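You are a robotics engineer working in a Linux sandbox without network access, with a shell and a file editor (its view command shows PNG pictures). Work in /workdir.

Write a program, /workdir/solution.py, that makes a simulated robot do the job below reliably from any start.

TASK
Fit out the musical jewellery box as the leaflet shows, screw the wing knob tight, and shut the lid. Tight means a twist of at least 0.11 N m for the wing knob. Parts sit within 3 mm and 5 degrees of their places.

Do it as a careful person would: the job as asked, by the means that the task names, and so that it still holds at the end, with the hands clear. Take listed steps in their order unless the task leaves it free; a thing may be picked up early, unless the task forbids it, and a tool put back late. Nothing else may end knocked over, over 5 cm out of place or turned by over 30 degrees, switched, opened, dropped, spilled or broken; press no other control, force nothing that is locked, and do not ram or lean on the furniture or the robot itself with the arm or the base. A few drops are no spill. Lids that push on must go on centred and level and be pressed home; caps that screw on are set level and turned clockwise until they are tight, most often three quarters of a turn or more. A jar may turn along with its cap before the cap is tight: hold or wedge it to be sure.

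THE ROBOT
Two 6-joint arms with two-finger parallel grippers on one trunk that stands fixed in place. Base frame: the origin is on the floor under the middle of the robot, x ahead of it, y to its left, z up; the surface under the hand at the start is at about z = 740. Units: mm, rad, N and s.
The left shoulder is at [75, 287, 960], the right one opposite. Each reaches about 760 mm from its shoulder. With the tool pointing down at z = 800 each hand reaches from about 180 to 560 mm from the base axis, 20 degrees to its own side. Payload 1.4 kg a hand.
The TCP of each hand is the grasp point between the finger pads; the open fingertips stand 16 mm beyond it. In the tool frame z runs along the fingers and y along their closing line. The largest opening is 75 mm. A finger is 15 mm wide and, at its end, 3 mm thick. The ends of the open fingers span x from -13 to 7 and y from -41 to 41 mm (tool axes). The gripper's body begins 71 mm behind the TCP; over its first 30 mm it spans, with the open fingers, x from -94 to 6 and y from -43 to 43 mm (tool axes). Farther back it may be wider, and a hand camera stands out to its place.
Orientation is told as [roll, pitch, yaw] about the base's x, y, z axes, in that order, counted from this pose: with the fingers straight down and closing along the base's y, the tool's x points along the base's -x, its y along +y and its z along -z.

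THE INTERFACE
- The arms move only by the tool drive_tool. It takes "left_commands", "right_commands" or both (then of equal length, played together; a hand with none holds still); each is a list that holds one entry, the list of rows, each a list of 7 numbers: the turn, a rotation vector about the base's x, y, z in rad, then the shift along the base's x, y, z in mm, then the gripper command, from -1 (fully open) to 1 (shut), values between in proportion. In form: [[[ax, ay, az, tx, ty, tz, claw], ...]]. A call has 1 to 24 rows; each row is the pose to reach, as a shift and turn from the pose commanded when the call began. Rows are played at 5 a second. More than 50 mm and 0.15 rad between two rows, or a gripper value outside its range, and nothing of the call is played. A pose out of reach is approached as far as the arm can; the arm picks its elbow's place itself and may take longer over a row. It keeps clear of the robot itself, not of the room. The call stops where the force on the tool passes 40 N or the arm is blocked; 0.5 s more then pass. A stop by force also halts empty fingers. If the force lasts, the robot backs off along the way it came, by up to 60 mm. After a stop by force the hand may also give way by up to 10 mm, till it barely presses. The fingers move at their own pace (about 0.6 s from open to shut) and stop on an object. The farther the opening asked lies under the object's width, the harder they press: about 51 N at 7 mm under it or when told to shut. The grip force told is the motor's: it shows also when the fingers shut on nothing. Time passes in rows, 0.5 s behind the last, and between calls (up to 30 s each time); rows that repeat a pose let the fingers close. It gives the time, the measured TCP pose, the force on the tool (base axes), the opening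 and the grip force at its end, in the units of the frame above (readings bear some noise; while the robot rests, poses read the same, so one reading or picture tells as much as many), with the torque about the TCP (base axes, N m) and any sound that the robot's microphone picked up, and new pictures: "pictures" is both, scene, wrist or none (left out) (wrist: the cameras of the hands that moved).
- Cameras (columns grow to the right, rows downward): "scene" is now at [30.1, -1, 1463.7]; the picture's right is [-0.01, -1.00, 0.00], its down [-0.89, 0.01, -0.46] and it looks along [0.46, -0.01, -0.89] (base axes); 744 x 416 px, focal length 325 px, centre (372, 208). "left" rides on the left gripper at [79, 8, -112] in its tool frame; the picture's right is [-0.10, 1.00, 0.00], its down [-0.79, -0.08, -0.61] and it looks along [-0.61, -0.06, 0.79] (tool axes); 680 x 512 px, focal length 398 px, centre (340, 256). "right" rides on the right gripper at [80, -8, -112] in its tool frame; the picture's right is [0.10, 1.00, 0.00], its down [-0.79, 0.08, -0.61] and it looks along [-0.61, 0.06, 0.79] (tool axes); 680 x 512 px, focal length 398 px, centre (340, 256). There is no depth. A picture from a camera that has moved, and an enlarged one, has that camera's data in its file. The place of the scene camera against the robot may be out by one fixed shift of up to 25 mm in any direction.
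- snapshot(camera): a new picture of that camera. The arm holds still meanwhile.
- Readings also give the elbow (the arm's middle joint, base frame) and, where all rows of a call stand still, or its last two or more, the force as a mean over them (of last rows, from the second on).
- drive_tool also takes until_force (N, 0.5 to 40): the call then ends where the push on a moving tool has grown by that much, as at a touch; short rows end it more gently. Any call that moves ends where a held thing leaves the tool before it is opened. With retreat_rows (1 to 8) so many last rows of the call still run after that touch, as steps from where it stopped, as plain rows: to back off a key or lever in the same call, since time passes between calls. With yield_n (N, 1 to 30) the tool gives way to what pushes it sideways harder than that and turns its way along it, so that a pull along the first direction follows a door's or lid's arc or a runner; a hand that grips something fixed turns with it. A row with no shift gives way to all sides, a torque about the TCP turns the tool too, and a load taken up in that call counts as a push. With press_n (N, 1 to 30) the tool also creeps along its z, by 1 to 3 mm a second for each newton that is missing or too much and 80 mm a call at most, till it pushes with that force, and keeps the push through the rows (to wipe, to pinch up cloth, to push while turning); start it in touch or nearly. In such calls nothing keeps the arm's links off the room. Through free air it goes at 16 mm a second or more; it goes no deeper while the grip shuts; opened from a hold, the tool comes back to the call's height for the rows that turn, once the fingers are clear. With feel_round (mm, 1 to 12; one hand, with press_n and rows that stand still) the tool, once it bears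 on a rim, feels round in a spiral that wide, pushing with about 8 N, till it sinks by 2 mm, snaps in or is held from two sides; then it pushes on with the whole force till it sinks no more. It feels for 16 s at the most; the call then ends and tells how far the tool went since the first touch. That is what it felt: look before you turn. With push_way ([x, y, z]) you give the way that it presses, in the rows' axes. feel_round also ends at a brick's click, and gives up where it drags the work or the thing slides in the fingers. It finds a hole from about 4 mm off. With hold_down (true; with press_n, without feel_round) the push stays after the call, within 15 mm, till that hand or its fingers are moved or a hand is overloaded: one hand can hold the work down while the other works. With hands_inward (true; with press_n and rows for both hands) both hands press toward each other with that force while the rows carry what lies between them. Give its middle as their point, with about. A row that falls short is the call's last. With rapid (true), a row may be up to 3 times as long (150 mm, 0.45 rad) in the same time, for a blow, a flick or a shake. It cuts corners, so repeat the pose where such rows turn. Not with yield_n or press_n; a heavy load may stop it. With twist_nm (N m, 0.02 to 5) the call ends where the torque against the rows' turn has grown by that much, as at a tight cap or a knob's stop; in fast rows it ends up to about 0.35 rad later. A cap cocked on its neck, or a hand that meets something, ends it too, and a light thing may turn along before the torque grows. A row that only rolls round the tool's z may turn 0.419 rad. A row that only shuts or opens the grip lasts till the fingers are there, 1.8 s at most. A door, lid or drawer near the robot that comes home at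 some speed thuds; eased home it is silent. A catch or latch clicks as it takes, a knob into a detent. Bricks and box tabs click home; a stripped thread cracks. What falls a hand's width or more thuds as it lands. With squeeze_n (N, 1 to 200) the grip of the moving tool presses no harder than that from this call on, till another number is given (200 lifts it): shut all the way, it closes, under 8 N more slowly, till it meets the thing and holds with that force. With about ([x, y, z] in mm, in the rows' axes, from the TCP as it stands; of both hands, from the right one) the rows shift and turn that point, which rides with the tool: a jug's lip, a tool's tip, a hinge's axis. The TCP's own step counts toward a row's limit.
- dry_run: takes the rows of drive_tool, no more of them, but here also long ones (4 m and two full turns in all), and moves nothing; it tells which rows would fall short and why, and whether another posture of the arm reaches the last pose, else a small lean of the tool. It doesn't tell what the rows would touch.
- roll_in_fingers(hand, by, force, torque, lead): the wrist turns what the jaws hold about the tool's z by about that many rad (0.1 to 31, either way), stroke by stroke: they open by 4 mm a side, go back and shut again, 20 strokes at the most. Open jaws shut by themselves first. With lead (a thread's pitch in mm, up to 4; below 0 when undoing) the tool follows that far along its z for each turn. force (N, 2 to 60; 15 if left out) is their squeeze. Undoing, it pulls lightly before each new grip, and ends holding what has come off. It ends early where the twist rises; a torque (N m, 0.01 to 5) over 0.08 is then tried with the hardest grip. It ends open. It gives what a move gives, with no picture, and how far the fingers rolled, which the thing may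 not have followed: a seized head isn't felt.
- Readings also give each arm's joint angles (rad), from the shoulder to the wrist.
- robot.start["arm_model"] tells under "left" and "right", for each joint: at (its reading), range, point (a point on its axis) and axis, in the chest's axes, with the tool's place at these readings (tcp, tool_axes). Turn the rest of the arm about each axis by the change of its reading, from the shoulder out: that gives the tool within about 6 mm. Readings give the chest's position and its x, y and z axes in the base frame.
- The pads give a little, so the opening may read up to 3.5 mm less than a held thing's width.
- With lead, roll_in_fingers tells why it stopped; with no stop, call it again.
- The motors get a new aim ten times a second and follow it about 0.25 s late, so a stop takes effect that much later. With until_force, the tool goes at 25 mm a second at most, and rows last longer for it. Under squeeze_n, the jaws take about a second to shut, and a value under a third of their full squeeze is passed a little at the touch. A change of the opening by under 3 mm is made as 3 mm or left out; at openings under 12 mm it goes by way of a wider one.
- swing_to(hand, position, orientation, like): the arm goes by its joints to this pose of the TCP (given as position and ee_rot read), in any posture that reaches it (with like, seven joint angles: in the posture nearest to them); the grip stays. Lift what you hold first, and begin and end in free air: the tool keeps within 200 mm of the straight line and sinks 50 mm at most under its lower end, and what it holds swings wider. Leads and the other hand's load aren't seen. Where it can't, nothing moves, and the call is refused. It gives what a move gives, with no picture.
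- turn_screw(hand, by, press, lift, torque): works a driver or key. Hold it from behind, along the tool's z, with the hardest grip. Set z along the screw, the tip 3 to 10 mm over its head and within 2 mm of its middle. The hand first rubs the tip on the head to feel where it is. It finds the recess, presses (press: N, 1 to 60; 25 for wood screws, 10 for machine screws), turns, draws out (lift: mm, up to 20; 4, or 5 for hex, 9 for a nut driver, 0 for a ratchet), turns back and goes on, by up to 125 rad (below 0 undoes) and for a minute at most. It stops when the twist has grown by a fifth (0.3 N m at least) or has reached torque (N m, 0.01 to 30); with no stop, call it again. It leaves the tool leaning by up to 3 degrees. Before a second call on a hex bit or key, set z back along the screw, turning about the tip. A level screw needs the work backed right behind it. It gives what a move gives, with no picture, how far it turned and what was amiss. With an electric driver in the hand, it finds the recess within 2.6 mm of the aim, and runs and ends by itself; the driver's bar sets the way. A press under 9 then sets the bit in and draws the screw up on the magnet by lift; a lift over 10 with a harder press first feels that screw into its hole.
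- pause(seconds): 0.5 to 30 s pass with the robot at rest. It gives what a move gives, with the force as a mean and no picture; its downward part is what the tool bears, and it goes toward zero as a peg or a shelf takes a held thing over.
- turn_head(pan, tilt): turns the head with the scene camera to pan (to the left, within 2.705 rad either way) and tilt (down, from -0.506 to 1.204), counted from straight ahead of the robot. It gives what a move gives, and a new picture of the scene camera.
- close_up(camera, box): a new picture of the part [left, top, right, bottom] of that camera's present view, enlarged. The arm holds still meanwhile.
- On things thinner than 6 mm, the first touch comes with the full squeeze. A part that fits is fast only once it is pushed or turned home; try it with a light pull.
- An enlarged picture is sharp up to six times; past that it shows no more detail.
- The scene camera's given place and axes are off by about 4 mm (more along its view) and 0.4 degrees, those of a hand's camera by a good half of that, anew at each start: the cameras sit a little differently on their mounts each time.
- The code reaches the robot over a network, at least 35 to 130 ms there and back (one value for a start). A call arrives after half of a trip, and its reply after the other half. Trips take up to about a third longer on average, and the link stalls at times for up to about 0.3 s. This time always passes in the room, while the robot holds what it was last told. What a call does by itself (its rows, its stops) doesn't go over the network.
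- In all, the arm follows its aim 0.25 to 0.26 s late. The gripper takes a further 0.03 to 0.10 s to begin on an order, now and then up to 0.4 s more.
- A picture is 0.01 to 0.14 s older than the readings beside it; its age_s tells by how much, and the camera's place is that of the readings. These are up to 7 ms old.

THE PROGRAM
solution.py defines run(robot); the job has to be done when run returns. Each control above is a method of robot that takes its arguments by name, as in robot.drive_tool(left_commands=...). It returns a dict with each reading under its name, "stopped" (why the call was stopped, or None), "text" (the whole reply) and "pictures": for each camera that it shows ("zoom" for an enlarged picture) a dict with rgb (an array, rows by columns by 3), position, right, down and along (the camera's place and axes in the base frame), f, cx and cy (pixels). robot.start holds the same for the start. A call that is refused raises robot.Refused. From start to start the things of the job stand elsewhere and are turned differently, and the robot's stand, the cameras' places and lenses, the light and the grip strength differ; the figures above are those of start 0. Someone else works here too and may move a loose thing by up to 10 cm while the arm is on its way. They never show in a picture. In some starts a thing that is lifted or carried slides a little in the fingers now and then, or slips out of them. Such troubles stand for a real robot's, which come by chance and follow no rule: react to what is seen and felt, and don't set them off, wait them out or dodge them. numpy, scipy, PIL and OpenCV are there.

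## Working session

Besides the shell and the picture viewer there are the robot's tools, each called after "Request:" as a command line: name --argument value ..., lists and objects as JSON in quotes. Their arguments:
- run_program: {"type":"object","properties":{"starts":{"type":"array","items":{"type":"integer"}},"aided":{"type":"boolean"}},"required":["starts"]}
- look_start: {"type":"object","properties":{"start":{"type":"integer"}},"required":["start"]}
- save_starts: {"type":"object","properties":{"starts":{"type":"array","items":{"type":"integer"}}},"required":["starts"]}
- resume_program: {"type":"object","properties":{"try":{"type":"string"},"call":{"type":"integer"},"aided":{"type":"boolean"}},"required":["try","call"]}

Start 0 reads:
time: 0.0
left_position: [259.5, 90.9, 1010.7]
left_ee_rot: [0.003, -0.009, -0.009]
left_contact_force: [0.0, 0.4, -1.1]
left_torque: [-0.03, -0.01, -0.03]
left_finger_gap: 75.0
left_finger_force: 0.0
left_joint angles: [0.714, 0.19, 0.0, 1.494, 1.454, 1.58, 0.707]
left_elbow: [113.1, 253.7, 1219.0]
right_position: [340.5, -198.2, 960.3]
right_ee_rot: [0.012, 0.0, 0.004]
right_contact_force: [-0.4, -0.3, -1.4]
right_torque: [0.04, 0.01, 0.0]
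right_finger_gap: 75.0
right_finger_force: 0.1
right_joint angles: [0.298, 0.258, 0.0, 1.611, 1.267, 1.559, 0.295]
right_elbow: [143.0, -273.9, 1215.0]
chest position: [-0.1, -0.1, 960.1]
chest axes: [[1.0, -0.0004, 0.0], [0.0004, 1.0, 0.0], [0.0, 0.0, 1.0]]
head pan, tilt: [-0.012, 1.087]
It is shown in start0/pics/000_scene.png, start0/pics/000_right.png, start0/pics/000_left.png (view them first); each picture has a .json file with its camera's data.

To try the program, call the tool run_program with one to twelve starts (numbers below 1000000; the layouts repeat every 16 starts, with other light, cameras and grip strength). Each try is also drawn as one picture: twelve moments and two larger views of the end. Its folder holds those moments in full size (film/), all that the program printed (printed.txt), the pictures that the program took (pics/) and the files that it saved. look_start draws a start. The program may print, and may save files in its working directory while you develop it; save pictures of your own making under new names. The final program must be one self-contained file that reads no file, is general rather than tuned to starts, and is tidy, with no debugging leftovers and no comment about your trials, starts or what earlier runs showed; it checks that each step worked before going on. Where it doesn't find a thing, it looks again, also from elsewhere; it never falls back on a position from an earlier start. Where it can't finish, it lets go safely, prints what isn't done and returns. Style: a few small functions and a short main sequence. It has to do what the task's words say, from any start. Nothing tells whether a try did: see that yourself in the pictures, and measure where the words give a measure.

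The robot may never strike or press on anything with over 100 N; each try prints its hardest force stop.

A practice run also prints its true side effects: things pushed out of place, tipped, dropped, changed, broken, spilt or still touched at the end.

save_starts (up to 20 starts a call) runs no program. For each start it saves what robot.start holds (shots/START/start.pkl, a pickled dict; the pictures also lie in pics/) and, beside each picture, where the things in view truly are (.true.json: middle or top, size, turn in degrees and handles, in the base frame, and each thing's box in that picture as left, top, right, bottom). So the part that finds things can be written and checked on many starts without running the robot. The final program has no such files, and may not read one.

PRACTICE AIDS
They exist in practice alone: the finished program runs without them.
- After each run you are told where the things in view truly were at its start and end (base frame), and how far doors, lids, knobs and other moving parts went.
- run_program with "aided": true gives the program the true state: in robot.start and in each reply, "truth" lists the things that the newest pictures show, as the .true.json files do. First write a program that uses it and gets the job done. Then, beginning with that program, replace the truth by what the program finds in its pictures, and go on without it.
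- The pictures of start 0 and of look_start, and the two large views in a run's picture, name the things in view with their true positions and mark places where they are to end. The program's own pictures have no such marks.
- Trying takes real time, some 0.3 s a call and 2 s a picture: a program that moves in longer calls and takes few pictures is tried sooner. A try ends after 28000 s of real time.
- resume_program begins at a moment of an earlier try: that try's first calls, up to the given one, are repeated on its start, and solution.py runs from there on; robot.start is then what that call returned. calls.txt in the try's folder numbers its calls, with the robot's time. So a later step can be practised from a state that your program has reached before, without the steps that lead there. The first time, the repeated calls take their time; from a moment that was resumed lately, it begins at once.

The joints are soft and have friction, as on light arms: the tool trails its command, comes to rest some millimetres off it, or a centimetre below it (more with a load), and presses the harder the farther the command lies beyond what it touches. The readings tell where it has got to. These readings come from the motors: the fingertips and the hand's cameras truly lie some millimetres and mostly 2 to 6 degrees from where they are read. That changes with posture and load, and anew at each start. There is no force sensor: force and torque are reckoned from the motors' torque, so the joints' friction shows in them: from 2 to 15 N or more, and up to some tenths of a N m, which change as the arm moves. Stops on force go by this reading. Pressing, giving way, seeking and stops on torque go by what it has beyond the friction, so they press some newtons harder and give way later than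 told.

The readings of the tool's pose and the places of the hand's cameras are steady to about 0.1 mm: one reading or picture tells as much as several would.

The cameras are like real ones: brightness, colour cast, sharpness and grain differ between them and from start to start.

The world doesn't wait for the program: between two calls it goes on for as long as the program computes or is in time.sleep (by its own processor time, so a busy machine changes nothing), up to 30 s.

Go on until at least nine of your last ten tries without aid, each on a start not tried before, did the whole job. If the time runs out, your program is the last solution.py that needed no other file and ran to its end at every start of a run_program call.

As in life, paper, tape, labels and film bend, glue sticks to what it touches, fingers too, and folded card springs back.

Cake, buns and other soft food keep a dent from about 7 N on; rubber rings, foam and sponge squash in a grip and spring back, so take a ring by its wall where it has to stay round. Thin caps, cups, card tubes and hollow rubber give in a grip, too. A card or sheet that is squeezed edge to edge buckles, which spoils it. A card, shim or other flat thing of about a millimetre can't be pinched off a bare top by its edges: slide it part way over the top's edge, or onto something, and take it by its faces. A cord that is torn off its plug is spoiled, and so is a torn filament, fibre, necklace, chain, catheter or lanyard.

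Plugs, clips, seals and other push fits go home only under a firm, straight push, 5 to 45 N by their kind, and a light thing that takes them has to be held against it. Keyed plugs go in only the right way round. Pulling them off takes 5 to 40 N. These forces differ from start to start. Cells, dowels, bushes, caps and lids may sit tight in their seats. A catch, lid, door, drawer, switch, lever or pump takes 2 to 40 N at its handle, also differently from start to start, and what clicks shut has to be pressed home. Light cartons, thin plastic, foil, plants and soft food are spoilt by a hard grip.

```bash
cd /workdir; ls -laR . | head -50; cat start0/pics/*.json; nproc; free -g; python3 -V
```

```text
.:
total 16
drwxr-xr-x  4 agent agent 4096 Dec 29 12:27 .
drwxr-xr-x 22 root  root  4096 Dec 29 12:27 ..
drwxr-xr-x  2 agent agent 4096 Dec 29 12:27 pics
drwxr-xr-x  3 agent agent 4096 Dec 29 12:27 start0

./pics:
total 8
drwxr-xr-x 2 agent agent 4096 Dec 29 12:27 .
drwxr-xr-x 4 agent agent 4096 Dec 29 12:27 ..

./start0:
total 12
drwxr-xr-x 3 agent agent 4096 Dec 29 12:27 .
drwxr-xr-x 4 agent agent 4096 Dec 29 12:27 ..
drwxr-xr-x 2 agent agent 4096 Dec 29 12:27 pics

./start0/pics:
total 1436
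drwxr-xr-x 2 agent agent   4096 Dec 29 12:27 .
drwxr-xr-x 3 agent agent   4096 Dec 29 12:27 ..
-rw-r--r-- 1 agent agent    195 Jan  1  1970 000_left.json
-rw-r--r-- 1 agent agent 468791 Jan  1  1970 000_left.png
-rw-r--r-- 1 agent agent    196 Jan  1  1970 000_right.json
-rw-r--r-- 1 agent agent 474890 Jan  1  1970 000_right.png
-rw-r--r-- 1 agent agent    195 Jan  1  1970 000_scene.json
-rw-r--r-- 1 agent agent 500056 Jan  1  1970 000_scene.png
{"position": [178.9, 99.2, 1121.1], "right": [0.105, 0.9945, 0.0052], "down": [0.7812, -0.0857, 0.6184], "along": [0.6154, -0.0608, -0.7858], "f": 398.1, "cx": 340.0, "cy": 256.0, "age_s": 0.044}{"position": [260.3, -208.6, 1071.5], "right": [-0.1011, 0.9948, 0.0129], "down": [0.7864, 0.072, 0.6134], "along": [0.6094, 0.0722, -0.7896], "f": 398.1, "cx": 340.0, "cy": 256.0, "age_s": 0.039}{"position": [30.1, -1.0, 1463.7], "right": [-0.0127, -0.9999, 0.0], "down": [-0.8854, 0.0112, -0.4647], "along": [0.4646, -0.0059, -0.8855], "f": 324.9, "cx": 372.0, "cy": 208.0, "age_s": 0.042}2
               total        used        free      shared  buff/cache   available
Mem:               3           0           3           0           0           3
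Swap:              0           0           0
Python 3.13.15
```

View /workdir/start0/pics/000_scene.png

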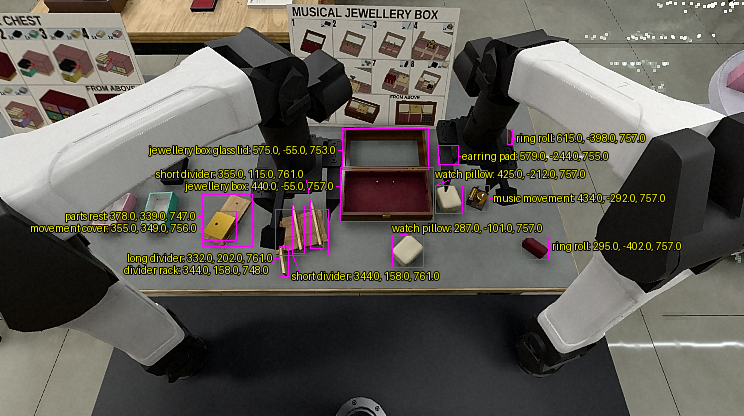

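View /workdir/start0/pics/000_right.png

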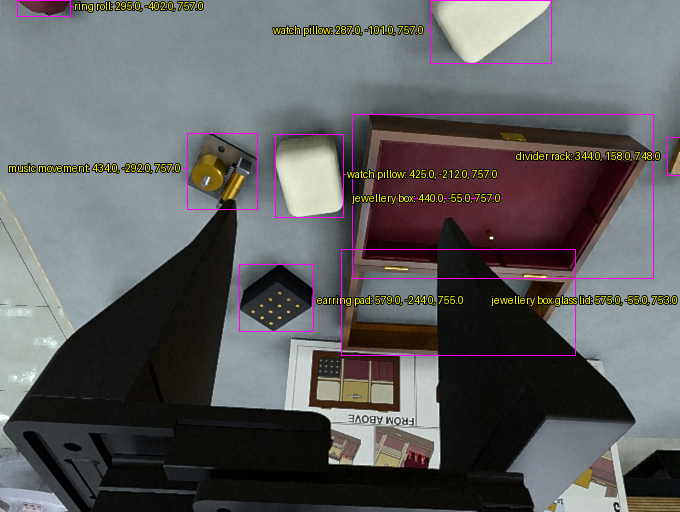

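View /workdir/start0/pics/000_left.png

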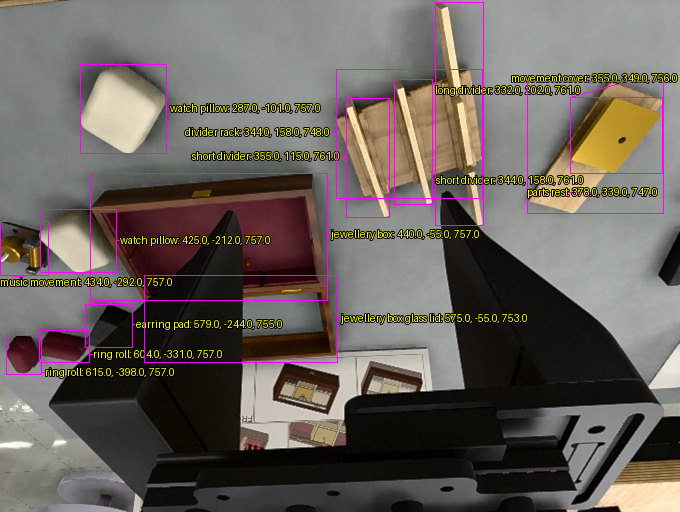

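Request:
save_starts --starts '[0,1,2,3,4,5,6,7,8,9,10,11,12,13,14,15]'

```text
shots/0: start.pkl, pics/000_scene.true.json, pics/000_right.true.json, pics/000_left.true.json
shots/1: start.pkl, pics/000_scene.true.json, pics/000_right.true.json, pics/000_left.true.json
shots/2: start.pkl, pics/000_scene.true.json, pics/000_right.true.json, pics/000_left.true.json
shots/3: start.pkl, pics/000_scene.true.json, pics/000_right.true.json, pics/000_left.true.json
shots/4: start.pkl, pics/000_scene.true.json, pics/000_right.true.json, pics/000_left.true.json
shots/5: start.pkl, pics/000_scene.true.json, pics/000_right.true.json, pics/000_left.true.json
shots/6: start.pkl, pics/000_scene.true.json, pics/000_right.true.json, pics/000_left.true.json
shots/7: start.pkl, pics/000_scene.true.json, pics/000_right.true.json, pics/000_left.true.json
shots/8: start.pkl, pics/000_scene.true.json, pics/000_right.true.json, pics/000_left.true.json
shots/9: start.pkl, pics/000_scene.true.json, pics/000_right.true.json, pics/000_left.true.json
shots/10: start.pkl, pics/000_scene.true.json, pics/000_right.true.json, pics/000_left.true.json
shots/11: start.pkl, pics/000_scene.true.json, pics/000_right.true.json, pics/000_left.true.json
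shots/12: start.pkl, pics/000_scene.true.json, pics/000_right.true.json, pics/000_left.true.json
shots/13: start.pkl, pics/000_scene.true.json, pics/000_right.true.json, pics/000_left.true.json
shots/14: start.pkl, pics/000_scene.true.json, pics/000_right.true.json, pics/000_left.true.json
shots/15: start.pkl, pics/000_scene.true.json, pics/000_right.true.json, pics/000_left.true.json
```

Request:
look_start --start 1

```text
time: 0.0
left_position: [266.3, 49.5, 962.2]
left_ee_rot: [-0.014, 0.002, -0.012]
left_contact_force: [-0.2, 0.4, -0.1]
left_torque: [0.02, 0.03, 0.01]
left_finger_gap: 75.1
left_finger_force: 0.0
left_joint angles: [0.782, 0.309, 0.0, 1.536, 1.286, 1.56, 0.771]
left_elbow: [130.9, 229.1, 1211.0]
right_position: [340.2, -255.0, 960.4]
right_ee_rot: [0.011, -0.004, 0.006]
right_contact_force: [-0.6, 1.0, 0.3]
right_torque: [-0.03, 0.01, -0.01]
right_finger_gap: 75.1
right_finger_force: 0.1
right_joint angles: [0.134, 0.209, 0.0, 1.672, 1.257, 1.56, 0.127]
right_elbow: [134.0, -289.9, 1217.8]
chest position: [-0.2, -0.2, 960.0]
chest axes: [[1.0, -0.0004, 0.0], [0.0004, 1.0, 0.0], [0.0, 0.0, 1.0]]
head pan, tilt: [-0.18, 1.136]
pictures: runs/002_start1/pics/000_scene.png, runs/002_start1/pics/000_right.png, runs/002_start1/pics/000_left.png
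```

```bash
cd /workdir; ls shots/0 shots/0/pics; cat shots/0/pics/000_scene.true.json; echo; cat shots/0/pics/000_left.true.json; echo; python3 -c "
import pickle
s=pickle.load(open('shots/0/start.pkl','rb'))
for k,v in s.items():
    if k!='pictures': print(k,':',v)
print({k:{a:(b if a!='rgb' else b.shape) for a,b in v.items()} for k,v in s['pictures'].items()})
"
```

```text
shots/0:
pics
start.pkl

shots/0/pics:
000_left.json
000_left.png
000_left.true.json
000_right.json
000_right.png
000_right.true.json
000_scene.json
000_scene.png
000_scene.true.json
{"time_s": 0.0, "things": [{"name": "jewellery box", "centre": [440.0, -55.0, 757.0], "size": [224.0, 134.0, 34.0], "yaw": -90.0, "tilt": 0, "foot_top_z": [740.0, 774.0], "box": [340, 167, 433, 221]}, {"name": "long divider", "centre": [332.0, 202.0, 761.0], "size": [209.0, 5.0, 26.0], "yaw": 15.0, "tilt": 0, "foot_top_z": [748.0, 774.0], "box": [279, 246, 288, 276]}, {"name": "short divider", "centre": [344.0, 158.0, 761.0], "size": [119.0, 5.0, 26.0], "yaw": 15.0, "tilt": 0, "foot_top_z": [748.0, 774.0], "box": [292, 205, 304, 253]}, {"name": "short divider", "centre": [355.0, 115.0, 761.0], "size": [119.0, 5.0, 26.0], "yaw": 15.0, "tilt": 0, "foot_top_z": [748.0, 774.0], "box": [310, 201, 323, 248]}, {"name": "music movement", "centre": [434.0, -292.0, 757.0], "size": [56.0, 44.0, 35.0], "yaw": 152.0, "tilt": 0, "foot_top_z": [740.0, 775.0], "box": [465, 185, 489, 211]}, {"name": "movement cover", "centre": [355.0, 349.0, 756.0], "size": [62.0, 52.0, 5.0], "yaw": -22.0, "tilt": 0, "foot_top_z": [754.0, 759.0], "box": [203, 211, 236, 240]}, {"name": "ring roll", "centre": [604.0, -331.0, 757.0], "size": [21.0, 53.0, 33.0], "yaw": -26.0, "tilt": 0, "foot_top_z": [740.0, 773.0]}, {"name": "ring roll", "centre": [295.0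, -402.0, 757.0], "size": [21.0, 53.0, 33.0], "yaw": -42.0, "tilt": 0, "foot_top_z": [740.0, 773.0], "box": [521, 237, 548, 259]}, {"name": "ring roll", "centre": [615.0, -398.0, 757.0], "size": [21.0, 53.0, 33.0], "yaw": -105.0, "tilt": 0, "foot_top_z": [740.0, 773.0], "box": [507, 129, 512, 144]}, {"name": "watch pillow", "centre": [287.0, -101.0, 757.0], "size": [62.0, 49.0, 35.0], "yaw": -46.0, "tilt": 0, "foot_top_z": [740.0, 775.0], "box": [392, 235, 423, 267]}, {"name": "watch pillow", "centre": [425.0, -212.0, 757.0], "size": [62.0, 49.0, 35.0], "yaw": 14.0, "tilt": 0, "foot_top_z": [740.0, 775.0], "box": [435, 185, 462, 213]}, {"name": "earring pad", "centre": [579.0, -244.0, 755.0], "size": [62.0, 52.0, 30.0], "yaw": -44.0, "tilt": 0, "foot_top_z": [740.0, 770.0], "box": [438, 145, 458, 164]}, {"name": "divider rack", "centre": [344.0, 158.0, 748.0], "size": [125.0, 90.0, 16.0], "yaw": -75.0, "tilt": 0, "foot_top_z": [740.0, 756.0], "box": [275, 209, 328, 255]}, {"name": "jewellery box glass lid", "centre": [575.0, -55.0, 753.0], "handles": [[642.0, -55.0, 758.0]], "moves": "turns", "axis": [0.0, 1.0, 0.0], "pivot": [507.0, -55.0, 774.0], "now": 180.0, "shut_open": [0.0, 180.0], "box": [342, 128, 428, 169]}, {"name": "parts rest", "centre": [378.0, 339.0, 747.0], "size": [130.0, 60.0, 14.0], "yaw": -22.0, "tilt": 0, "foot_top_z": [740.0, 754.0], "box": [202, 194, 252, 246]}]}
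{"time_s": 0.0, "things": [{"name": "jewellery box", "centre": [440.0, -55.0, 757.0], "size": [224.0, 134.0, 34.0], "yaw": -90.0, "tilt": 0, "foot_top_z": [740.0, 774.0], "box": [90, 173, 327, 300]}, {"name": "long divider", "centre": [332.0, 202.0, 761.0], "size": [209.0, 5.0, 26.0], "yaw": 15.0, "tilt": 0, "foot_top_z": [748.0, 774.0], "box": [435, 2, 483, 225]}, {"name": "short divider", "centre": [344.0, 158.0, 761.0], "size": [119.0, 5.0, 26.0], "yaw": 15.0, "tilt": 0, "foot_top_z": [748.0, 774.0], "box": [394, 79, 432, 204]}, {"name": "short divider", "centre": [355.0, 115.0, 761.0], "size": [119.0, 5.0, 26.0], "yaw": 15.0, "tilt": 0, "foot_top_z": [748.0, 774.0], "box": [346, 98, 389, 217]}, {"name": "music movement", "centre": [434.0, -292.0, 757.0], "size": [56.0, 44.0, 35.0], "yaw": 152.0, "tilt": 0, "foot_top_z": [740.0, 775.0], "box": [0, 221, 48, 275]}, {"name": "movement cover", "centre": [355.0, 349.0, 756.0], "size": [62.0, 52.0, 5.0], "yaw": -22.0, "tilt": 0, "foot_top_z": [754.0, 759.0], "box": [570, 97, 662, 173]}, {"name": "ring roll", "centre": [604.0, -331.0, 757.0], "size": [21.0, 53.0, 33.0], "yaw": -26.0, "tilt": 0, "foot_top_z": [740.0, 773.0], "box": [39, 330, 89, 362]}, {"name": "ring roll", "centre": [295.0, -402.0, 757.0], "size": [21.0, 53.0, 33.0], "yaw": -42.0, "tilt": 0, "foot_top_z": [740.0, 773.0]}, {"name": "ring roll", "centre": [615.0, -398.0, 757.0], "size": [21.0, 53.0, 33.0], "yaw": -105.0, "tilt": 0, "foot_top_z": [740.0, 773.0], "box": [6, 335, 41, 374]}, {"name": "watch pillow", "centre": [287.0, -101.0, 757.0], "size": [62.0, 49.0, 35.0], "yaw": -46.0, "tilt": 0, "foot_top_z": [740.0, 775.0], "box": [80, 64, 166, 153]}, {"name": "watch pillow", "centre": [425.0, -212.0, 757.0], "size": [62.0, 49.0, 35.0], "yaw": 14.0, "tilt":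 0, "foot_top_z": [740.0, 775.0], "box": [40, 209, 116, 272]}, {"name": "earring pad", "centre": [579.0, -244.0, 755.0], "size": [62.0, 52.0, 30.0], "yaw": -44.0, "tilt": 0, "foot_top_z": [740.0, 770.0], "box": [85, 304, 132, 347]}, {"name": "divider rack", "centre": [344.0, 158.0, 748.0], "size": [125.0, 90.0, 16.0], "yaw": -75.0, "tilt": 0, "foot_top_z": [740.0, 756.0], "box": [336, 69, 482, 198]}, {"name": "jewellery box glass lid", "centre": [575.0, -55.0, 753.0], "handles": [[642.0, -55.0, 758.0]], "moves": "turns", "axis": [0.0, 1.0, 0.0], "pivot": [507.0, -55.0, 774.0], "now": 180.0, "shut_open": [0.0, 180.0], "box": [144, 275, 337, 362]}, {"name": "parts rest", "centre": [378.0, 339.0, 747.0], "size": [130.0, 60.0, 14.0], "yaw": -22.0, "tilt": 0, "foot_top_z": [740.0, 754.0], "box": [527, 81, 663, 213]}]}
stopped : None
text : time: 0.0
left_position: [259.5, 90.9, 1010.7]
left_ee_rot: [0.003, -0.009, -0.009]
left_contact_force: [0.0, 0.4, -1.1]
left_torque: [-0.03, -0.01, -0.03]
left_finger_gap: 75.0
left_finger_force: 0.0
left_joint angles: [0.714, 0.19, 0.0, 1.494, 1.454, 1.58, 0.707]
left_elbow: [113.1, 253.7, 1219.0]
right_position: [340.5, -198.2, 960.3]
right_ee_rot: [0.012, 0.0, 0.004]
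right_contact_force: [-0.4, -0.3, -1.4]
right_torque: [0.04, 0.01, 0.0]
right_finger_gap: 75.0
right_finger_force: 0.1
right_joint angles: [0.298, 0.258, 0.0, 1.611, 1.267, 1.559, 0.295]
right_elbow: [143.0, -273.9, 1215.0]
chest position: [-0.1, -0.1, 960.1]
chest axes: [[1.0, -0.0004, 0.0], [0.0004, 1.0, 0.0], [0.0, 0.0, 1.0]]
head pan, tilt: [-0.012, 1.087]
time : 0.0
left_position : [259.5, 90.9, 1010.7]
left_ee_rot : [0.003, -0.009, -0.009]
left_contact_force : [0.0, 0.4, -1.1]
left_torque : [-0.03, -0.01, -0.03]
left_finger_gap : 75.0
left_finger_force : 0.0
left_joint angles : [0.714, 0.19, 0.0, 1.494, 1.454, 1.58, 0.707]
left_elbow : [113.1, 253.7, 1219.0]
right_position : [340.5, -198.2, 960.3]
right_ee_rot : [0.012, 0.0, 0.004]
right_contact_force : [-0.4, -0.3, -1.4]
right_torque : [0.04, 0.01, 0.0]
right_finger_gap : 75.0
right_finger_force : 0.1
right_joint angles : [0.298, 0.258, 0.0, 1.611, 1.267, 1.559, 0.295]
right_elbow : [143.0, -273.9, 1215.0]
chest position : [-0.1, -0.1, 960.1]
chest axes : [[1.0, -0.0004, 0.0], [0.0004, 1.0, 0.0], [0.0, 0.0, 1.0]]
head pan, tilt : [-0.012, 1.087]
arm_model : {'left': {'at': [0.71401, 0.19007, 0.0, 1.49418, 1.45334, 1.57917, 0.70633], 'range': [[-2.58309, 3.01942], [-1.53589, 2.05949], [0.0, 0.0], [0.03491, 3.05433], [-1.53589, 1.53589], [0.03491, 3.10669], [-2.05949, 2.05949]], 'point': [[60.0, 300.0, -40.9], [75.1, 286.9, 0.0], [75.1, 286.9, 0.0], [112.8, 254.2, 259.2], [301.9, 90.3, 291.1], [332.0, 64.3, 217.3], [302.4, 90.3, 181.9]], 'axis': [[0.0, 0.0, -1.0], [0.6549, 0.7557, 0.0], [0.0, 0.0, 0.0], [0.6549, 0.7557, 0.0], [0.6549, 0.7557, 0.0], [0.7557, -0.6549, 0.004], [-0.0085, -0.0037, 1.0]], 'slides': [False, False, False, False, False, False, False], 'tcp': [259.5, 91.1, 50.5], 'tool_axes': [[-0.9999, 0.0078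, -0.0085], [0.0078, 1.0, 0.0037], [0.0085, 0.0037, -1.0]]}, 'right': {'at': [0.29915, 0.25848, 0.0, 1.61094, 1.26781, 1.5591, 0.29548], 'range': [[-2.58309, 3.01942], [-1.53589, 2.05949], [0.0, 0.0], [0.03491, 3.05433], [-1.53589, 1.53589], [0.03491, 3.10669], [-2.05949, 2.05949]], 'point': [[60.0, -300.0, -40.9], [79.1, -294.1, 0.0], [79.1, -294.1, 0.0], [143.6, -274.2, 255.2], [384.2, -200.0, 240.5], [422.3, -188.3, 166.7], [384.6, -199.5, 131.2]], 'axis': [[0.0, 0.0, 1.0], [-0.2946, 0.9556, 0.0], [0.0, 0.0, 0.0], [-0.2946, 0.9556, 0.0], [-0.2946, 0.9556, 0.0], [-0.9556, -0.2946, -0.0043], [0.0007, 0.0124, -0.9999]], 'slides': [False, False, False, False, False, False, False], 'tcp': [340.7, -198.0, 0.2], 'tool_axes': [[-1.0, -0.0035, -0.0008], [-0.0035, 0.9999, 0.0124], [0.0007, 0.0124, -0.9999]]}}
{'scene': {'position': array([ 3.0100e+01, -1.0000e+00,  1.4637e+03]), 'right': array([-0.0127, -0.9999,  0.    ]), 'down': array([-0.8854,  0.0112, -0.4647]), 'along': array([ 0.4646, -0.0059, -0.8855]), 'f': 324.9, 'cx': 372.0, 'cy': 208.0, 'age_s': 0.042, 'rgb': (416, 744, 3)}, 'right': {'position': array([ 260.3, -208.6, 1071.5]), 'right': array([-0.1011,  0.9948,  0.0129]), 'down': array([0.7864, 0.072 , 0.6134]), 'along': array([ 0.6094,  0.0722, -0.7896]), 'f': 398.1, 'cx': 340.0, 'cy': 256.0, 'age_s': 0.039, 'rgb': (512, 680, 3)}, 'left': {'position': array([ 178.9,   99.2, 1121.1]), 'right': array([0.105 , 0.9945, 0.0052]), 'down': array([ 0.7812, -0.0857,  0.6184]), 'along': array([ 0.6154, -0.0608, -0.7858]), 'f': 398.1, 'cx': 340.0, 'cy': 256.0, 'age_s': 0.044, 'rgb': (512, 680, 3)}}
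```

View /workdir/runs/002_start1/pics/000_scene.png

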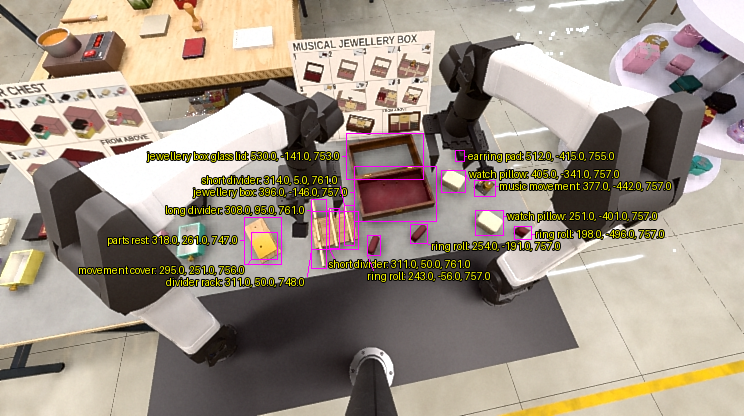

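```bash
cd /workdir; python3 - <<'E'
import json,glob
for s in range(16):
    seen={}
    for c in ['scene','left','right']:
        for t in json.load(open(f'shots/{s}/pics/000_{c}.true.json'))['things']:
            seen[(t['name'],tuple(t['centre']))]=t
    print('---',s)
    for k,t in seen.items():
        print('  ',t['name'],t['centre'],t.get('size'),t.get('yaw'),t.get('pivot',''),t.get('axis',''), t.get('now',''))
E
```

```text
--- 0
   jewellery box [440.0, -55.0, 757.0] [224.0, 134.0, 34.0] -90.0   
   long divider [332.0, 202.0, 761.0] [209.0, 5.0, 26.0] 15.0   
   short divider [344.0, 158.0, 761.0] [119.0, 5.0, 26.0] 15.0   
   short divider [355.0, 115.0, 761.0] [119.0, 5.0, 26.0] 15.0   
   music movement [434.0, -292.0, 757.0] [56.0, 44.0, 35.0] 152.0   
   movement cover [355.0, 349.0, 756.0] [62.0, 52.0, 5.0] -22.0   
   ring roll [604.0, -331.0, 757.0] [21.0, 53.0, 33.0] -26.0   
   ring roll [295.0, -402.0, 757.0] [21.0, 53.0, 33.0] -42.0   
   ring roll [615.0, -398.0, 757.0] [21.0, 53.0, 33.0] -105.0   
   watch pillow [287.0, -101.0, 757.0] [62.0, 49.0, 35.0] -46.0   
   watch pillow [425.0, -212.0, 757.0] [62.0, 49.0, 35.0] 14.0   
   earring pad [579.0, -244.0, 755.0] [62.0, 52.0, 30.0] -44.0   
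   divider rack [344.0, 158.0, 748.0] [125.0, 90.0, 16.0] -75.0   
   jewellery box glass lid [575.0, -55.0, 753.0] None None [507.0, -55.0, 774.0] [0.0, 1.0, 0.0] 180.0
   parts rest [378.0, 339.0, 747.0] [130.0, 60.0, 14.0] -22.0   
--- 1
   jewellery box [396.0, -146.0, 757.0] [224.0, 134.0, 34.0] -88.0   
   long divider [308.0, 95.0, 761.0] [209.0, 5.0, 26.0] 4.0   
   short divider [311.0, 50.0, 761.0] [119.0, 5.0, 26.0] 4.0   
   short divider [314.0, 5.0, 761.0] [119.0, 5.0, 26.0] 4.0   
   music movement [377.0, -442.0, 757.0] [56.0, 44.0, 35.0] 125.0   
   movement cover [295.0, 251.0, 756.0] [62.0, 52.0, 5.0] 24.0   
   ring roll [254.0, -191.0, 757.0] [21.0, 53.0, 33.0] -143.0   
   ring roll [243.0, -56.0, 757.0] [21.0, 53.0, 33.0] 59.0   
   ring roll [198.0, -496.0, 757.0] [21.0, 53.0, 33.0] -44.0   
   watch pillow [405.0, -341.0, 757.0] [62.0, 49.0, 35.0] 46.0   
   watch pillow [251.0, -401.0, 757.0] [62.0, 49.0, 35.0] 40.0   
   earring pad [512.0, -415.0, 755.0] [62.0, 52.0, 30.0] -5.0   
   wing knob [515.0, 143.0, 746.0] [31.0, 12.0, 26.0] -45.0   
   divider rack [311.0, 50.0, 748.0] [125.0, 90.0, 16.0] -86.0   
   parts rest [318.0, 261.0, 747.0] [130.0, 60.0, 14.0] 24.0   
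   jewellery box glass lid [530.0, -141.0, 753.0] None None [463.0, -144.0, 774.0] [-0.04, 1.0, 0.0] 180.0
--- 2
   jewellery box [425.0, -41.0, 757.0] [224.0, 134.0, 34.0] -88.0   
   long divider [414.0, 207.0, 761.0] [209.0, 5.0, 26.0] 13.0   
   short divider [424.0, 164.0, 761.0] [119.0, 5.0, 26.0] 13.0   
   short divider [435.0, 120.0, 761.0] [119.0, 5.0, 26.0] 13.0   
   music movement [305.0, -213.0, 757.0] [56.0, 44.0, 35.0] 91.0   
   movement cover [362.0, 321.0, 756.0] [62.0, 52.0, 5.0] 17.0   
   ring roll [429.0, -362.0, 757.0] [21.0, 53.0, 33.0] 102.0   
   ring roll [295.0, -87.0, 757.0] [21.0, 53.0, 33.0] 134.0   
   ring roll [552.0, -398.0, 757.0] [21.0, 53.0, 33.0] -102.0   
   watch pillow [551.0, -228.0, 757.0] [62.0, 49.0, 35.0] -64.0   
   watch pillow [244.0, -414.0, 757.0] [62.0, 49.0, 35.0] -33.0   
   earring pad [388.0, -273.0, 755.0] [62.0, 52.0, 30.0] -169.0   
   divider rack [424.0, 164.0, 748.0] [125.0, 90.0, 16.0] -77.0   
   parts rest [386.0, 328.0, 747.0] [130.0, 60.0, 14.0] 17.0   
   jewellery box glass lid [560.0, -36.0, 753.0] None None [492.0, -38.0, 774.0] [-0.03, 1.0, 0.0] 180.0
   leaflet [734.0, -55.0, 873.0] [420.0, 193.0, 265.0] -90.0   
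--- 3
   jewellery box [352.0, -190.0, 757.0] [224.0, 134.0, 34.0] -87.0   
   long divider [472.0, 79.0, 761.0] [209.0, 5.0, 26.0] 3.0   
   short divider [475.0, 34.0, 761.0] [119.0, 5.0, 26.0] 3.0   
   short divider [477.0, -11.0, 761.0] [119.0, 5.0, 26.0] 3.0   
   music movement [436.0, -489.0, 757.0] [56.0, 44.0, 35.0] 10.0   
   movement cover [418.0, 152.0, 756.0] [62.0, 52.0, 5.0] 1.0   
   ring roll [622.0, -441.0, 757.0] [21.0, 53.0, 33.0] 99.0   
   ring roll [313.0, -488.0, 757.0] [21.0, 53.0, 33.0] -127.0   
   ring roll [581.0, -538.0, 757.0] [21.0, 53.0, 33.0] -83.0   
   watch pillow [525.0, -370.0, 757.0] [62.0, 49.0, 35.0] -136.0   
   watch pillow [312.0, -383.0, 757.0] [62.0, 49.0, 35.0] -133.0   
   earring pad [379.0, -578.0, 755.0] [62.0, 52.0, 30.0] 140.0   
   wing knob [323.0, 96.0, 746.0] [31.0, 12.0, 26.0] -159.0   
   divider rack [475.0, 34.0, 748.0] [125.0, 90.0, 16.0] -87.0   
   parts rest [443.0, 152.0, 747.0] [130.0, 60.0, 14.0] 1.0   
   jewellery box glass lid [487.0, -183.0, 753.0] None None [419.0, -187.0, 774.0] [-0.05, 1.0, 0.0] 180.0
--- 4
   jewellery box [521.0, 61.0, 757.0] [224.0, 134.0, 34.0] -85.0   
   long divider [572.0, 331.0, 761.0] [209.0, 5.0, 26.0] -4.0   
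   short divider [569.0, 286.0, 761.0] [119.0, 5.0, 26.0] -4.0   
   short divider [566.0, 241.0, 761.0] [119.0, 5.0, 26.0] -4.0   
   music movement [503.0, -305.0, 757.0] [56.0, 44.0, 35.0] -170.0   
   movement cover [533.0, 409.0, 756.0] [62.0, 52.0, 5.0] -4.0   
   ring roll [384.0, -4.0, 757.0] [21.0, 53.0, 33.0] -43.0   
   ring roll [482.0, -109.0, 757.0] [21.0, 53.0, 33.0] 151.0   
   ring roll [373.0, -330.0, 757.0] [21.0, 53.0, 33.0] -134.0   
   watch pillow [581.0, -210.0, 757.0] [62.0, 49.0, 35.0] -168.0   
   watch pillow [571.0, -132.0, 757.0] [62.0, 49.0, 35.0] -10.0   
   earring pad [779.0, -351.0, 755.0] [62.0, 52.0, 30.0] -32.0   
   wing knob [339.0, 199.0, 746.0] [31.0, 12.0, 26.0] -142.0   
   divider rack [569.0, 286.0, 748.0] [125.0, 90.0, 16.0] -94.0   
   parts rest [558.0, 407.0, 747.0] [130.0, 60.0, 14.0] -4.0   
--- 5
   jewellery box [362.0, -155.0, 757.0] [224.0, 134.0, 34.0] -80.0   
   long divider [279.0, 104.0, 761.0] [209.0, 5.0, 26.0] -24.0   
   short divider [260.0, 63.0, 761.0] [119.0, 5.0, 26.0] -24.0   
   short divider [242.0, 22.0, 761.0] [119.0, 5.0, 26.0] -24.0   
   music movement [203.0, -537.0, 757.0] [56.0, 44.0, 35.0] -107.0   
   movement cover [227.0, 229.0, 756.0] [62.0, 52.0, 5.0] -2.0   
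   ring roll [311.0, -351.0, 757.0] [21.0, 53.0, 33.0] 53.0   
   ring roll [277.0, -488.0, 757.0] [21.0, 53.0, 33.0] 50.0   
   ring roll [182.0, -360.0, 757.0] [21.0, 53.0, 33.0] 114.0   
   watch pillow [407.0, -359.0, 757.0] [62.0, 49.0, 35.0] 96.0   
   watch pillow [192.0, -282.0, 757.0] [62.0, 49.0, 35.0] -106.0   
   earring pad [389.0, -470.0, 755.0] [62.0, 52.0, 30.0] 57.0   
   wing knob [419.0, 143.0, 746.0] [31.0, 12.0, 26.0] -164.0   
   divider rack [260.0, 63.0, 748.0] [125.0, 90.0, 16.0] -114.0   
   parts rest [252.0, 228.0, 747.0] [130.0, 60.0, 14.0] -2.0   
   jewellery box glass lid [495.0, -131.0, 753.0] None None [428.0, -143.0, 774.0] [-0.18, 0.98, 0.0] 180.0
--- 6
   jewellery box [507.0, -33.0, 757.0] [224.0, 134.0, 34.0] -174.0   
   long divider [353.0, 208.0, 761.0] [209.0, 5.0, 26.0] -13.0   
   short divider [342.0, 164.0, 761.0] [119.0, 5.0, 26.0] -13.0   
   short divider [332.0, 120.0, 761.0] [119.0, 5.0, 26.0] -13.0   
   music movement [305.0, -313.0, 757.0] [56.0, 44.0, 35.0] 11.0   
   movement cover [510.0, 317.0, 756.0] [62.0, 52.0, 5.0] 24.0   
   ring roll [285.0, -143.0, 757.0] [21.0, 53.0, 33.0] -17.0   
   ring roll [386.0, -300.0, 757.0] [21.0, 53.0, 33.0] 93.0   
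   ring roll [331.0, -140.0, 757.0] [21.0, 53.0, 33.0] -2.0   
   watch pillow [492.0, -400.0, 757.0] [62.0, 49.0, 35.0] 156.0   
   watch pillow [588.0, -303.0, 757.0] [62.0, 49.0, 35.0] 175.0   
   earring pad [392.0, -381.0, 755.0] [62.0, 52.0, 30.0] 10.0   
   wing knob [427.0, 368.0, 746.0] [31.0, 12.0, 26.0] -83.0   
   divider rack [342.0, 164.0, 748.0] [125.0, 90.0, 16.0] -103.0   
   jewellery box glass lid [520.0, -167.0, 753.0] None None [514.0, -100.0, 774.0] [0.99, 0.1, 0.0] 180.0
   parts rest [533.0, 327.0, 747.0] [130.0, 60.0, 14.0] 24.0   
--- 7
   jewellery box [430.0, -10.0, 757.0] [224.0, 134.0, 34.0] -86.0   
   long divider [468.0, 270.0, 761.0] [209.0, 5.0, 26.0] 0.0   
   short divider [468.0, 225.0, 761.0] [119.0, 5.0, 26.0] 0.0   
   short divider [468.0, 180.0, 761.0] [119.0, 5.0, 26.0] 0.0   
   music movement [595.0, -284.0, 757.0] [56.0, 44.0, 35.0] -109.0   
   movement cover [383.0, 375.0, 756.0] [62.0, 52.0, 5.0] -7.0   
   ring roll [296.0, -321.0, 757.0] [21.0, 53.0, 33.0] -96.0   
   ring roll [391.0, -344.0, 757.0] [21.0, 53.0, 33.0] 70.0   
   ring roll [339.0, -407.0, 757.0] [21.0, 53.0, 33.0] 95.0   
   watch pillow [446.0, -223.0, 757.0] [62.0, 49.0, 35.0] 60.0   
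   watch pillow [557.0, -182.0, 757.0] [62.0, 49.0, 35.0] 126.0   
   earring pad [543.0, -386.0, 755.0] [62.0, 52.0, 30.0] 3.0   
   wing knob [565.0, 194.0, 746.0] [31.0, 12.0, 26.0] -104.0   
   card drawer [388.0, 554.0, 755.0] [56.0, 105.0, 30.0] -87.0   
   parts rest [408.0, 372.0, 747.0] [130.0, 60.0, 14.0] -7.0   
   card drawer [388.0, 665.0, 755.0] [56.0, 105.0, 30.0] -94.0   
--- 8
   jewellery box [273.0, -66.0, 757.0] [224.0, 134.0, 34.0] -70.0   
   long divider [348.0, 232.0, 761.0] [209.0, 5.0, 26.0] -7.0   
   short divider [343.0, 187.0, 761.0] [119.0, 5.0, 26.0] -7.0   
   short divider [337.0, 142.0, 761.0] [119.0, 5.0, 26.0] -7.0   
   music movement [205.0, -253.0, 757.0] [56.0, 44.0, 35.0] 28.0   
   movement cover [289.0, 324.0, 756.0] [62.0, 52.0, 5.0] 6.0   
   ring roll [498.0, 77.0, 757.0] [21.0, 53.0, 33.0] -176.0   
   ring roll [431.0, -335.0, 757.0] [21.0, 53.0, 33.0] -79.0   
   ring roll [345.0, -269.0, 757.0] [21.0, 53.0, 33.0] -59.0   
   watch pillow [450.0, -223.0, 757.0] [62.0, 49.0, 35.0] -45.0   
   watch pillow [516.0, -389.0, 757.0] [62.0, 49.0, 35.0] 9.0   
   earring pad [198.0, -435.0, 755.0] [62.0, 52.0, 30.0] -61.0   
   wing knob [197.0, 132.0, 746.0] [31.0, 12.0, 26.0] 12.0   
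   divider rack [343.0, 187.0, 748.0] [125.0, 90.0, 16.0] -97.0   
   jewellery box glass lid [399.0, -21.0, 753.0] None None [336.0, -44.0, 774.0] [-0.34, 0.94, 0.0] 180.0
   parts rest [314.0, 326.0, 747.0] [130.0, 60.0, 14.0] 6.0   
--- 9
   jewellery box [402.0, -138.0, 757.0] [224.0, 134.0, 34.0] -87.0   
   long divider [436.0, 115.0, 761.0] [209.0, 5.0, 26.0] -8.0   
   short divider [429.0, 70.0, 761.0] [119.0, 5.0, 26.0] -8.0   
   short divider [423.0, 26.0, 761.0] [119.0, 5.0, 26.0] -8.0   
   music movement [486.0, -312.0, 757.0] [56.0, 44.0, 35.0] -30.0   
   movement cover [368.0, 257.0, 756.0] [62.0, 52.0, 5.0] -21.0   
   ring roll [201.0, -333.0, 757.0] [21.0, 53.0, 33.0] -124.0   
   ring roll [252.0, -196.0, 757.0] [21.0, 53.0, 33.0] -133.0   
   ring roll [598.0, -456.0, 757.0] [21.0, 53.0, 33.0] 160.0   
   watch pillow [420.0, -424.0, 757.0] [62.0, 49.0, 35.0] -152.0   
   watch pillow [285.0, -492.0, 757.0] [62.0, 49.0, 35.0] 51.0   
   earring pad [486.0, -519.0, 755.0] [62.0, 52.0, 30.0] 17.0   
   wing knob [505.0, 180.0, 746.0] [31.0, 12.0, 26.0] -67.0   
   divider rack [429.0, 70.0, 748.0] [125.0, 90.0, 16.0] -98.0   
   parts rest [391.0, 248.0, 747.0] [130.0, 60.0, 14.0] -21.0   
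   jewellery box glass lid [536.0, -130.0, 753.0] None None [469.0, -134.0, 774.0] [-0.06, 1.0, 0.0] 180.0
--- 10
   jewellery box [316.0, -39.0, 757.0] [224.0, 134.0, 34.0] -101.0   
   long divider [285.0, 227.0, 761.0] [209.0, 5.0, 26.0] -1.0   
   short divider [284.0, 182.0, 761.0] [119.0, 5.0, 26.0] -1.0   
   short divider [284.0, 137.0, 761.0] [119.0, 5.0, 26.0] -1.0   
   music movement [226.0, -424.0, 757.0] [56.0, 44.0, 35.0] 99.0   
   movement cover [409.0, 320.0, 756.0] [62.0, 52.0, 5.0] 7.0   
   ring roll [609.0, -361.0, 757.0] [21.0, 53.0, 33.0] 96.0   
   ring roll [320.0, -242.0, 757.0] [21.0, 53.0, 33.0] -105.0   
   ring roll [298.0, -312.0, 757.0] [21.0, 53.0, 33.0] 92.0   
   watch pillow [455.0, -255.0, 757.0] [62.0, 49.0, 35.0] -102.0   
   watch pillow [474.0, -364.0, 757.0] [62.0, 49.0, 35.0] -90.0   
   earring pad [320.0, -434.0, 755.0] [62.0, 52.0, 30.0] -94.0   
   wing knob [229.0, 392.0, 746.0] [31.0, 12.0, 26.0] 61.0   
   divider rack [284.0, 182.0, 748.0] [125.0, 90.0, 16.0] -91.0   
   jewellery box glass lid [448.0, -65.0, 753.0] None None [382.0, -52.0, 774.0] [0.19, 0.98, 0.0] 180.0
   parts rest [434.0, 323.0, 747.0] [130.0, 60.0, 14.0] 7.0   
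--- 11
   jewellery box [503.0, -44.0, 757.0] [224.0, 134.0, 34.0] -96.0   
   long divider [566.0, 255.0, 761.0] [209.0, 5.0, 26.0] -9.0   
   short divider [558.0, 211.0, 761.0] [119.0, 5.0, 26.0] -9.0   
   short divider [551.0, 166.0, 761.0] [119.0, 5.0, 26.0] -9.0   
   music movement [321.0, -312.0, 757.0] [56.0, 44.0, 35.0] -119.0   
   movement cover [528.0, 367.0, 756.0] [62.0, 52.0, 5.0] -25.0   
   ring roll [376.0, -22.0, 757.0] [21.0, 53.0, 33.0] 168.0   
   ring roll [626.0, -320.0, 757.0] [21.0, 53.0, 33.0] -52.0   
   watch pillow [466.0, -262.0, 757.0] [62.0, 49.0, 35.0] 168.0   
   watch pillow [320.0, -189.0, 757.0] [62.0, 49.0, 35.0] -109.0   
   earring pad [488.0, -351.0, 755.0] [62.0, 52.0, 30.0] 26.0   
   wing knob [335.0, 162.0, 746.0] [31.0, 12.0, 26.0] -39.0   
   card drawer [438.0, 554.0, 755.0] [56.0, 105.0, 30.0] -87.0   
   card drawer [438.0, 665.0, 755.0] [56.0, 105.0, 30.0] -94.0   
   parts rest [551.0, 357.0, 747.0] [130.0, 60.0, 14.0] -25.0   
   brooch pad [570.0, 555.0, 751.0] [49.0, 83.0, 22.0] -87.0   
--- 12
   jewellery box [467.0, -139.0, 757.0] [224.0, 134.0, 34.0] -92.0   
   long divider [463.0, 117.0, 761.0] [209.0, 5.0, 26.0] 14.0   
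   short divider [474.0, 73.0, 761.0] [119.0, 5.0, 26.0] 14.0   
   short divider [485.0, 29.0, 761.0] [119.0, 5.0, 26.0] 14.0   
   music movement [321.0, -269.0, 757.0] [56.0, 44.0, 35.0] -96.0   
   movement cover [389.0, 207.0, 756.0] [62.0, 52.0, 5.0] 16.0   
   ring roll [498.0, -335.0, 757.0] [21.0, 53.0, 33.0] -169.0   
   ring roll [450.0, -343.0, 757.0] [21.0, 53.0, 33.0] 164.0   
   ring roll [486.0, -561.0, 757.0] [21.0, 53.0, 33.0] -78.0   
   watch pillow [593.0, -336.0, 757.0] [62.0, 49.0, 35.0] -16.0   
   watch pillow [308.0, -406.0, 757.0] [62.0, 49.0, 35.0] -128.0   
   earring pad [513.0, -429.0, 755.0] [62.0, 52.0, 30.0] -147.0   
   wing knob [564.0, 293.0, 746.0] [31.0, 12.0, 26.0] 170.0   
   parts rest [413.0, 214.0, 747.0] [130.0, 60.0, 14.0] 16.0   
   divider rack [474.0, 73.0, 748.0] [125.0, 90.0, 16.0] -76.0   
   card drawer [388.0, 404.0, 755.0] [56.0, 105.0, 30.0] -87.0   
--- 13
   jewellery box [300.0, -145.0, 757.0] [224.0, 134.0, 34.0] -90.0   
   long divider [292.0, 110.0, 761.0] [209.0, 5.0, 26.0] 10.0   
   short divider [300.0, 66.0, 761.0] [119.0, 5.0, 26.0] 10.0   
   short divider [308.0, 22.0, 761.0] [119.0, 5.0, 26.0] 10.0   
   music movement [216.0, -541.0, 757.0] [56.0, 44.0, 35.0] 65.0   
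   movement cover [316.0, 247.0, 756.0] [62.0, 52.0, 5.0] 5.0   
   ring roll [452.0, -344.0, 757.0] [21.0, 53.0, 33.0] -64.0   
   ring roll [336.0, -351.0, 757.0] [21.0, 53.0, 33.0] -5.0   
   ring roll [347.0, -455.0, 757.0] [21.0, 53.0, 33.0] 105.0   
   watch pillow [201.0, -346.0, 757.0] [62.0, 49.0, 35.0] 70.0   
   watch pillow [441.0, -466.0, 757.0] [62.0, 49.0, 35.0] -73.0   
   earring pad [566.0, -395.0, 755.0] [62.0, 52.0, 30.0] 4.0   
   wing knob [470.0, 222.0, 746.0] [31.0, 12.0, 26.0] -11.0   
   divider rack [300.0, 66.0, 748.0] [125.0, 90.0, 16.0] -80.0   
   parts rest [341.0, 249.0, 747.0] [130.0, 60.0, 14.0] 5.0   
   jewellery box glass lid [435.0, -144.0, 753.0] None None [367.0, -145.0, 774.0] [-0.01, 1.0, 0.0] 180.0
--- 14
   jewellery box [459.0, -91.0, 757.0] [224.0, 134.0, 34.0] -80.0   
   long divider [428.0, 180.0, 761.0] [209.0, 5.0, 26.0] 7.0   
   short divider [434.0, 135.0, 761.0] [119.0, 5.0, 26.0] 7.0   
   short divider [439.0, 91.0, 761.0] [119.0, 5.0, 26.0] 7.0   
   music movement [312.0, -295.0, 757.0] [56.0, 44.0, 35.0] 110.0   
   movement cover [441.0, 261.0, 756.0] [62.0, 52.0, 5.0] 8.0   
   ring roll [316.0, -33.0, 757.0] [21.0, 53.0, 33.0] 114.0   
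   ring roll [613.0, -287.0, 757.0] [21.0, 53.0, 33.0] -134.0   
   ring roll [495.0, -375.0, 757.0] [21.0, 53.0, 33.0] -121.0   
   watch pillow [395.0, -451.0, 757.0] [62.0, 49.0, 35.0] -98.0   
   watch pillow [416.0, -359.0, 757.0] [62.0, 49.0, 35.0] -14.0   
   earring pad [680.0, -381.0, 755.0] [62.0, 52.0, 30.0] 6.0   
   wing knob [292.0, 269.0, 746.0] [31.0, 12.0, 26.0] -67.0   
   divider rack [434.0, 135.0, 748.0] [125.0, 90.0, 16.0] -83.0   
   parts rest [466.0, 265.0, 747.0] [130.0, 60.0, 14.0] 8.0   
   jewellery box glass lid [592.0, -68.0, 753.0] None None [525.0, -80.0, 774.0] [-0.17, 0.99, 0.0] 180.0
--- 15
   jewellery box [514.0, -84.0, 757.0] [224.0, 134.0, 34.0] -91.0   
   long divider [472.0, 171.0, 761.0] [209.0, 5.0, 26.0] 13.0   
   short divider [482.0, 127.0, 761.0] [119.0, 5.0, 26.0] 13.0   
   short divider [491.0, 83.0, 761.0] [119.0, 5.0, 26.0] 13.0   
   music movement [542.0, -379.0, 757.0] [56.0, 44.0, 35.0] 46.0   
   movement cover [498.0, 258.0, 756.0] [62.0, 52.0, 5.0] -2.0   
   ring roll [626.0, -324.0, 757.0] [21.0, 53.0, 33.0] -92.0   
   ring roll [409.0, -130.0, 757.0] [21.0, 53.0, 33.0] 176.0   
   ring roll [599.0, -267.0, 757.0] [21.0, 53.0, 33.0] 114.0   
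   watch pillow [305.0, -240.0, 757.0] [62.0, 49.0, 35.0] -136.0   
   watch pillow [708.0, -369.0, 757.0] [62.0, 49.0, 35.0] 14.0   
   earring pad [498.0, -466.0, 755.0] [62.0, 52.0, 30.0] -176.0   
   wing knob [459.0, 352.0, 746.0] [31.0, 12.0, 26.0] -170.0   
   card drawer [438.0, 454.0, 755.0] [56.0, 105.0, 30.0] -87.0   
   card drawer [438.0, 565.0, 755.0] [56.0, 105.0, 30.0] -94.0   
   brooch pad [570.0, 455.0, 751.0] [49.0, 83.0, 22.0] -87.0   
```

```bash
cd /workdir; cat > solution.py <<'E'
import numpy as np
def run(robot):
    def rows(d,n): return [[[0,0,0]+[d[0]*(i+1)/n,d[1]*(i+1)/n,d[2]*(i+1)/n,-1] for i in range(n)]]
    s=robot.start
    dl=np.array([200,480,1000])-s['left_position']; dr=np.array([200,-520,1000])-s['right_position']
    r=robot.drive_tool(left_commands=rows(dl,12),right_commands=rows(dr,12),pictures='both')
    print(r['text'])
    r=robot.close_up(camera='scene',box=[280,0,470,130]); print(r['text'])
    r=robot.close_up(camera='scene',box=[285,0,380,70])
    r=robot.close_up(camera='scene',box=[370,0,465,70])
    r=robot.close_up(camera='scene',box=[285,55,380,125])
    r=robot.close_up(camera='scene',box=[370,55,465,125])
    r=robot.close_up(camera='scene',box=[330,120,450,230])
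    r=robot.close_up(camera='scene',box=[190,180,340,290])
    r=robot.close_up(camera='scene',box=[430,120,560,270])
    r=robot.turn_head(pan=0,tilt=0.8); print(r['text'])
E
```

```text
(no output)
```

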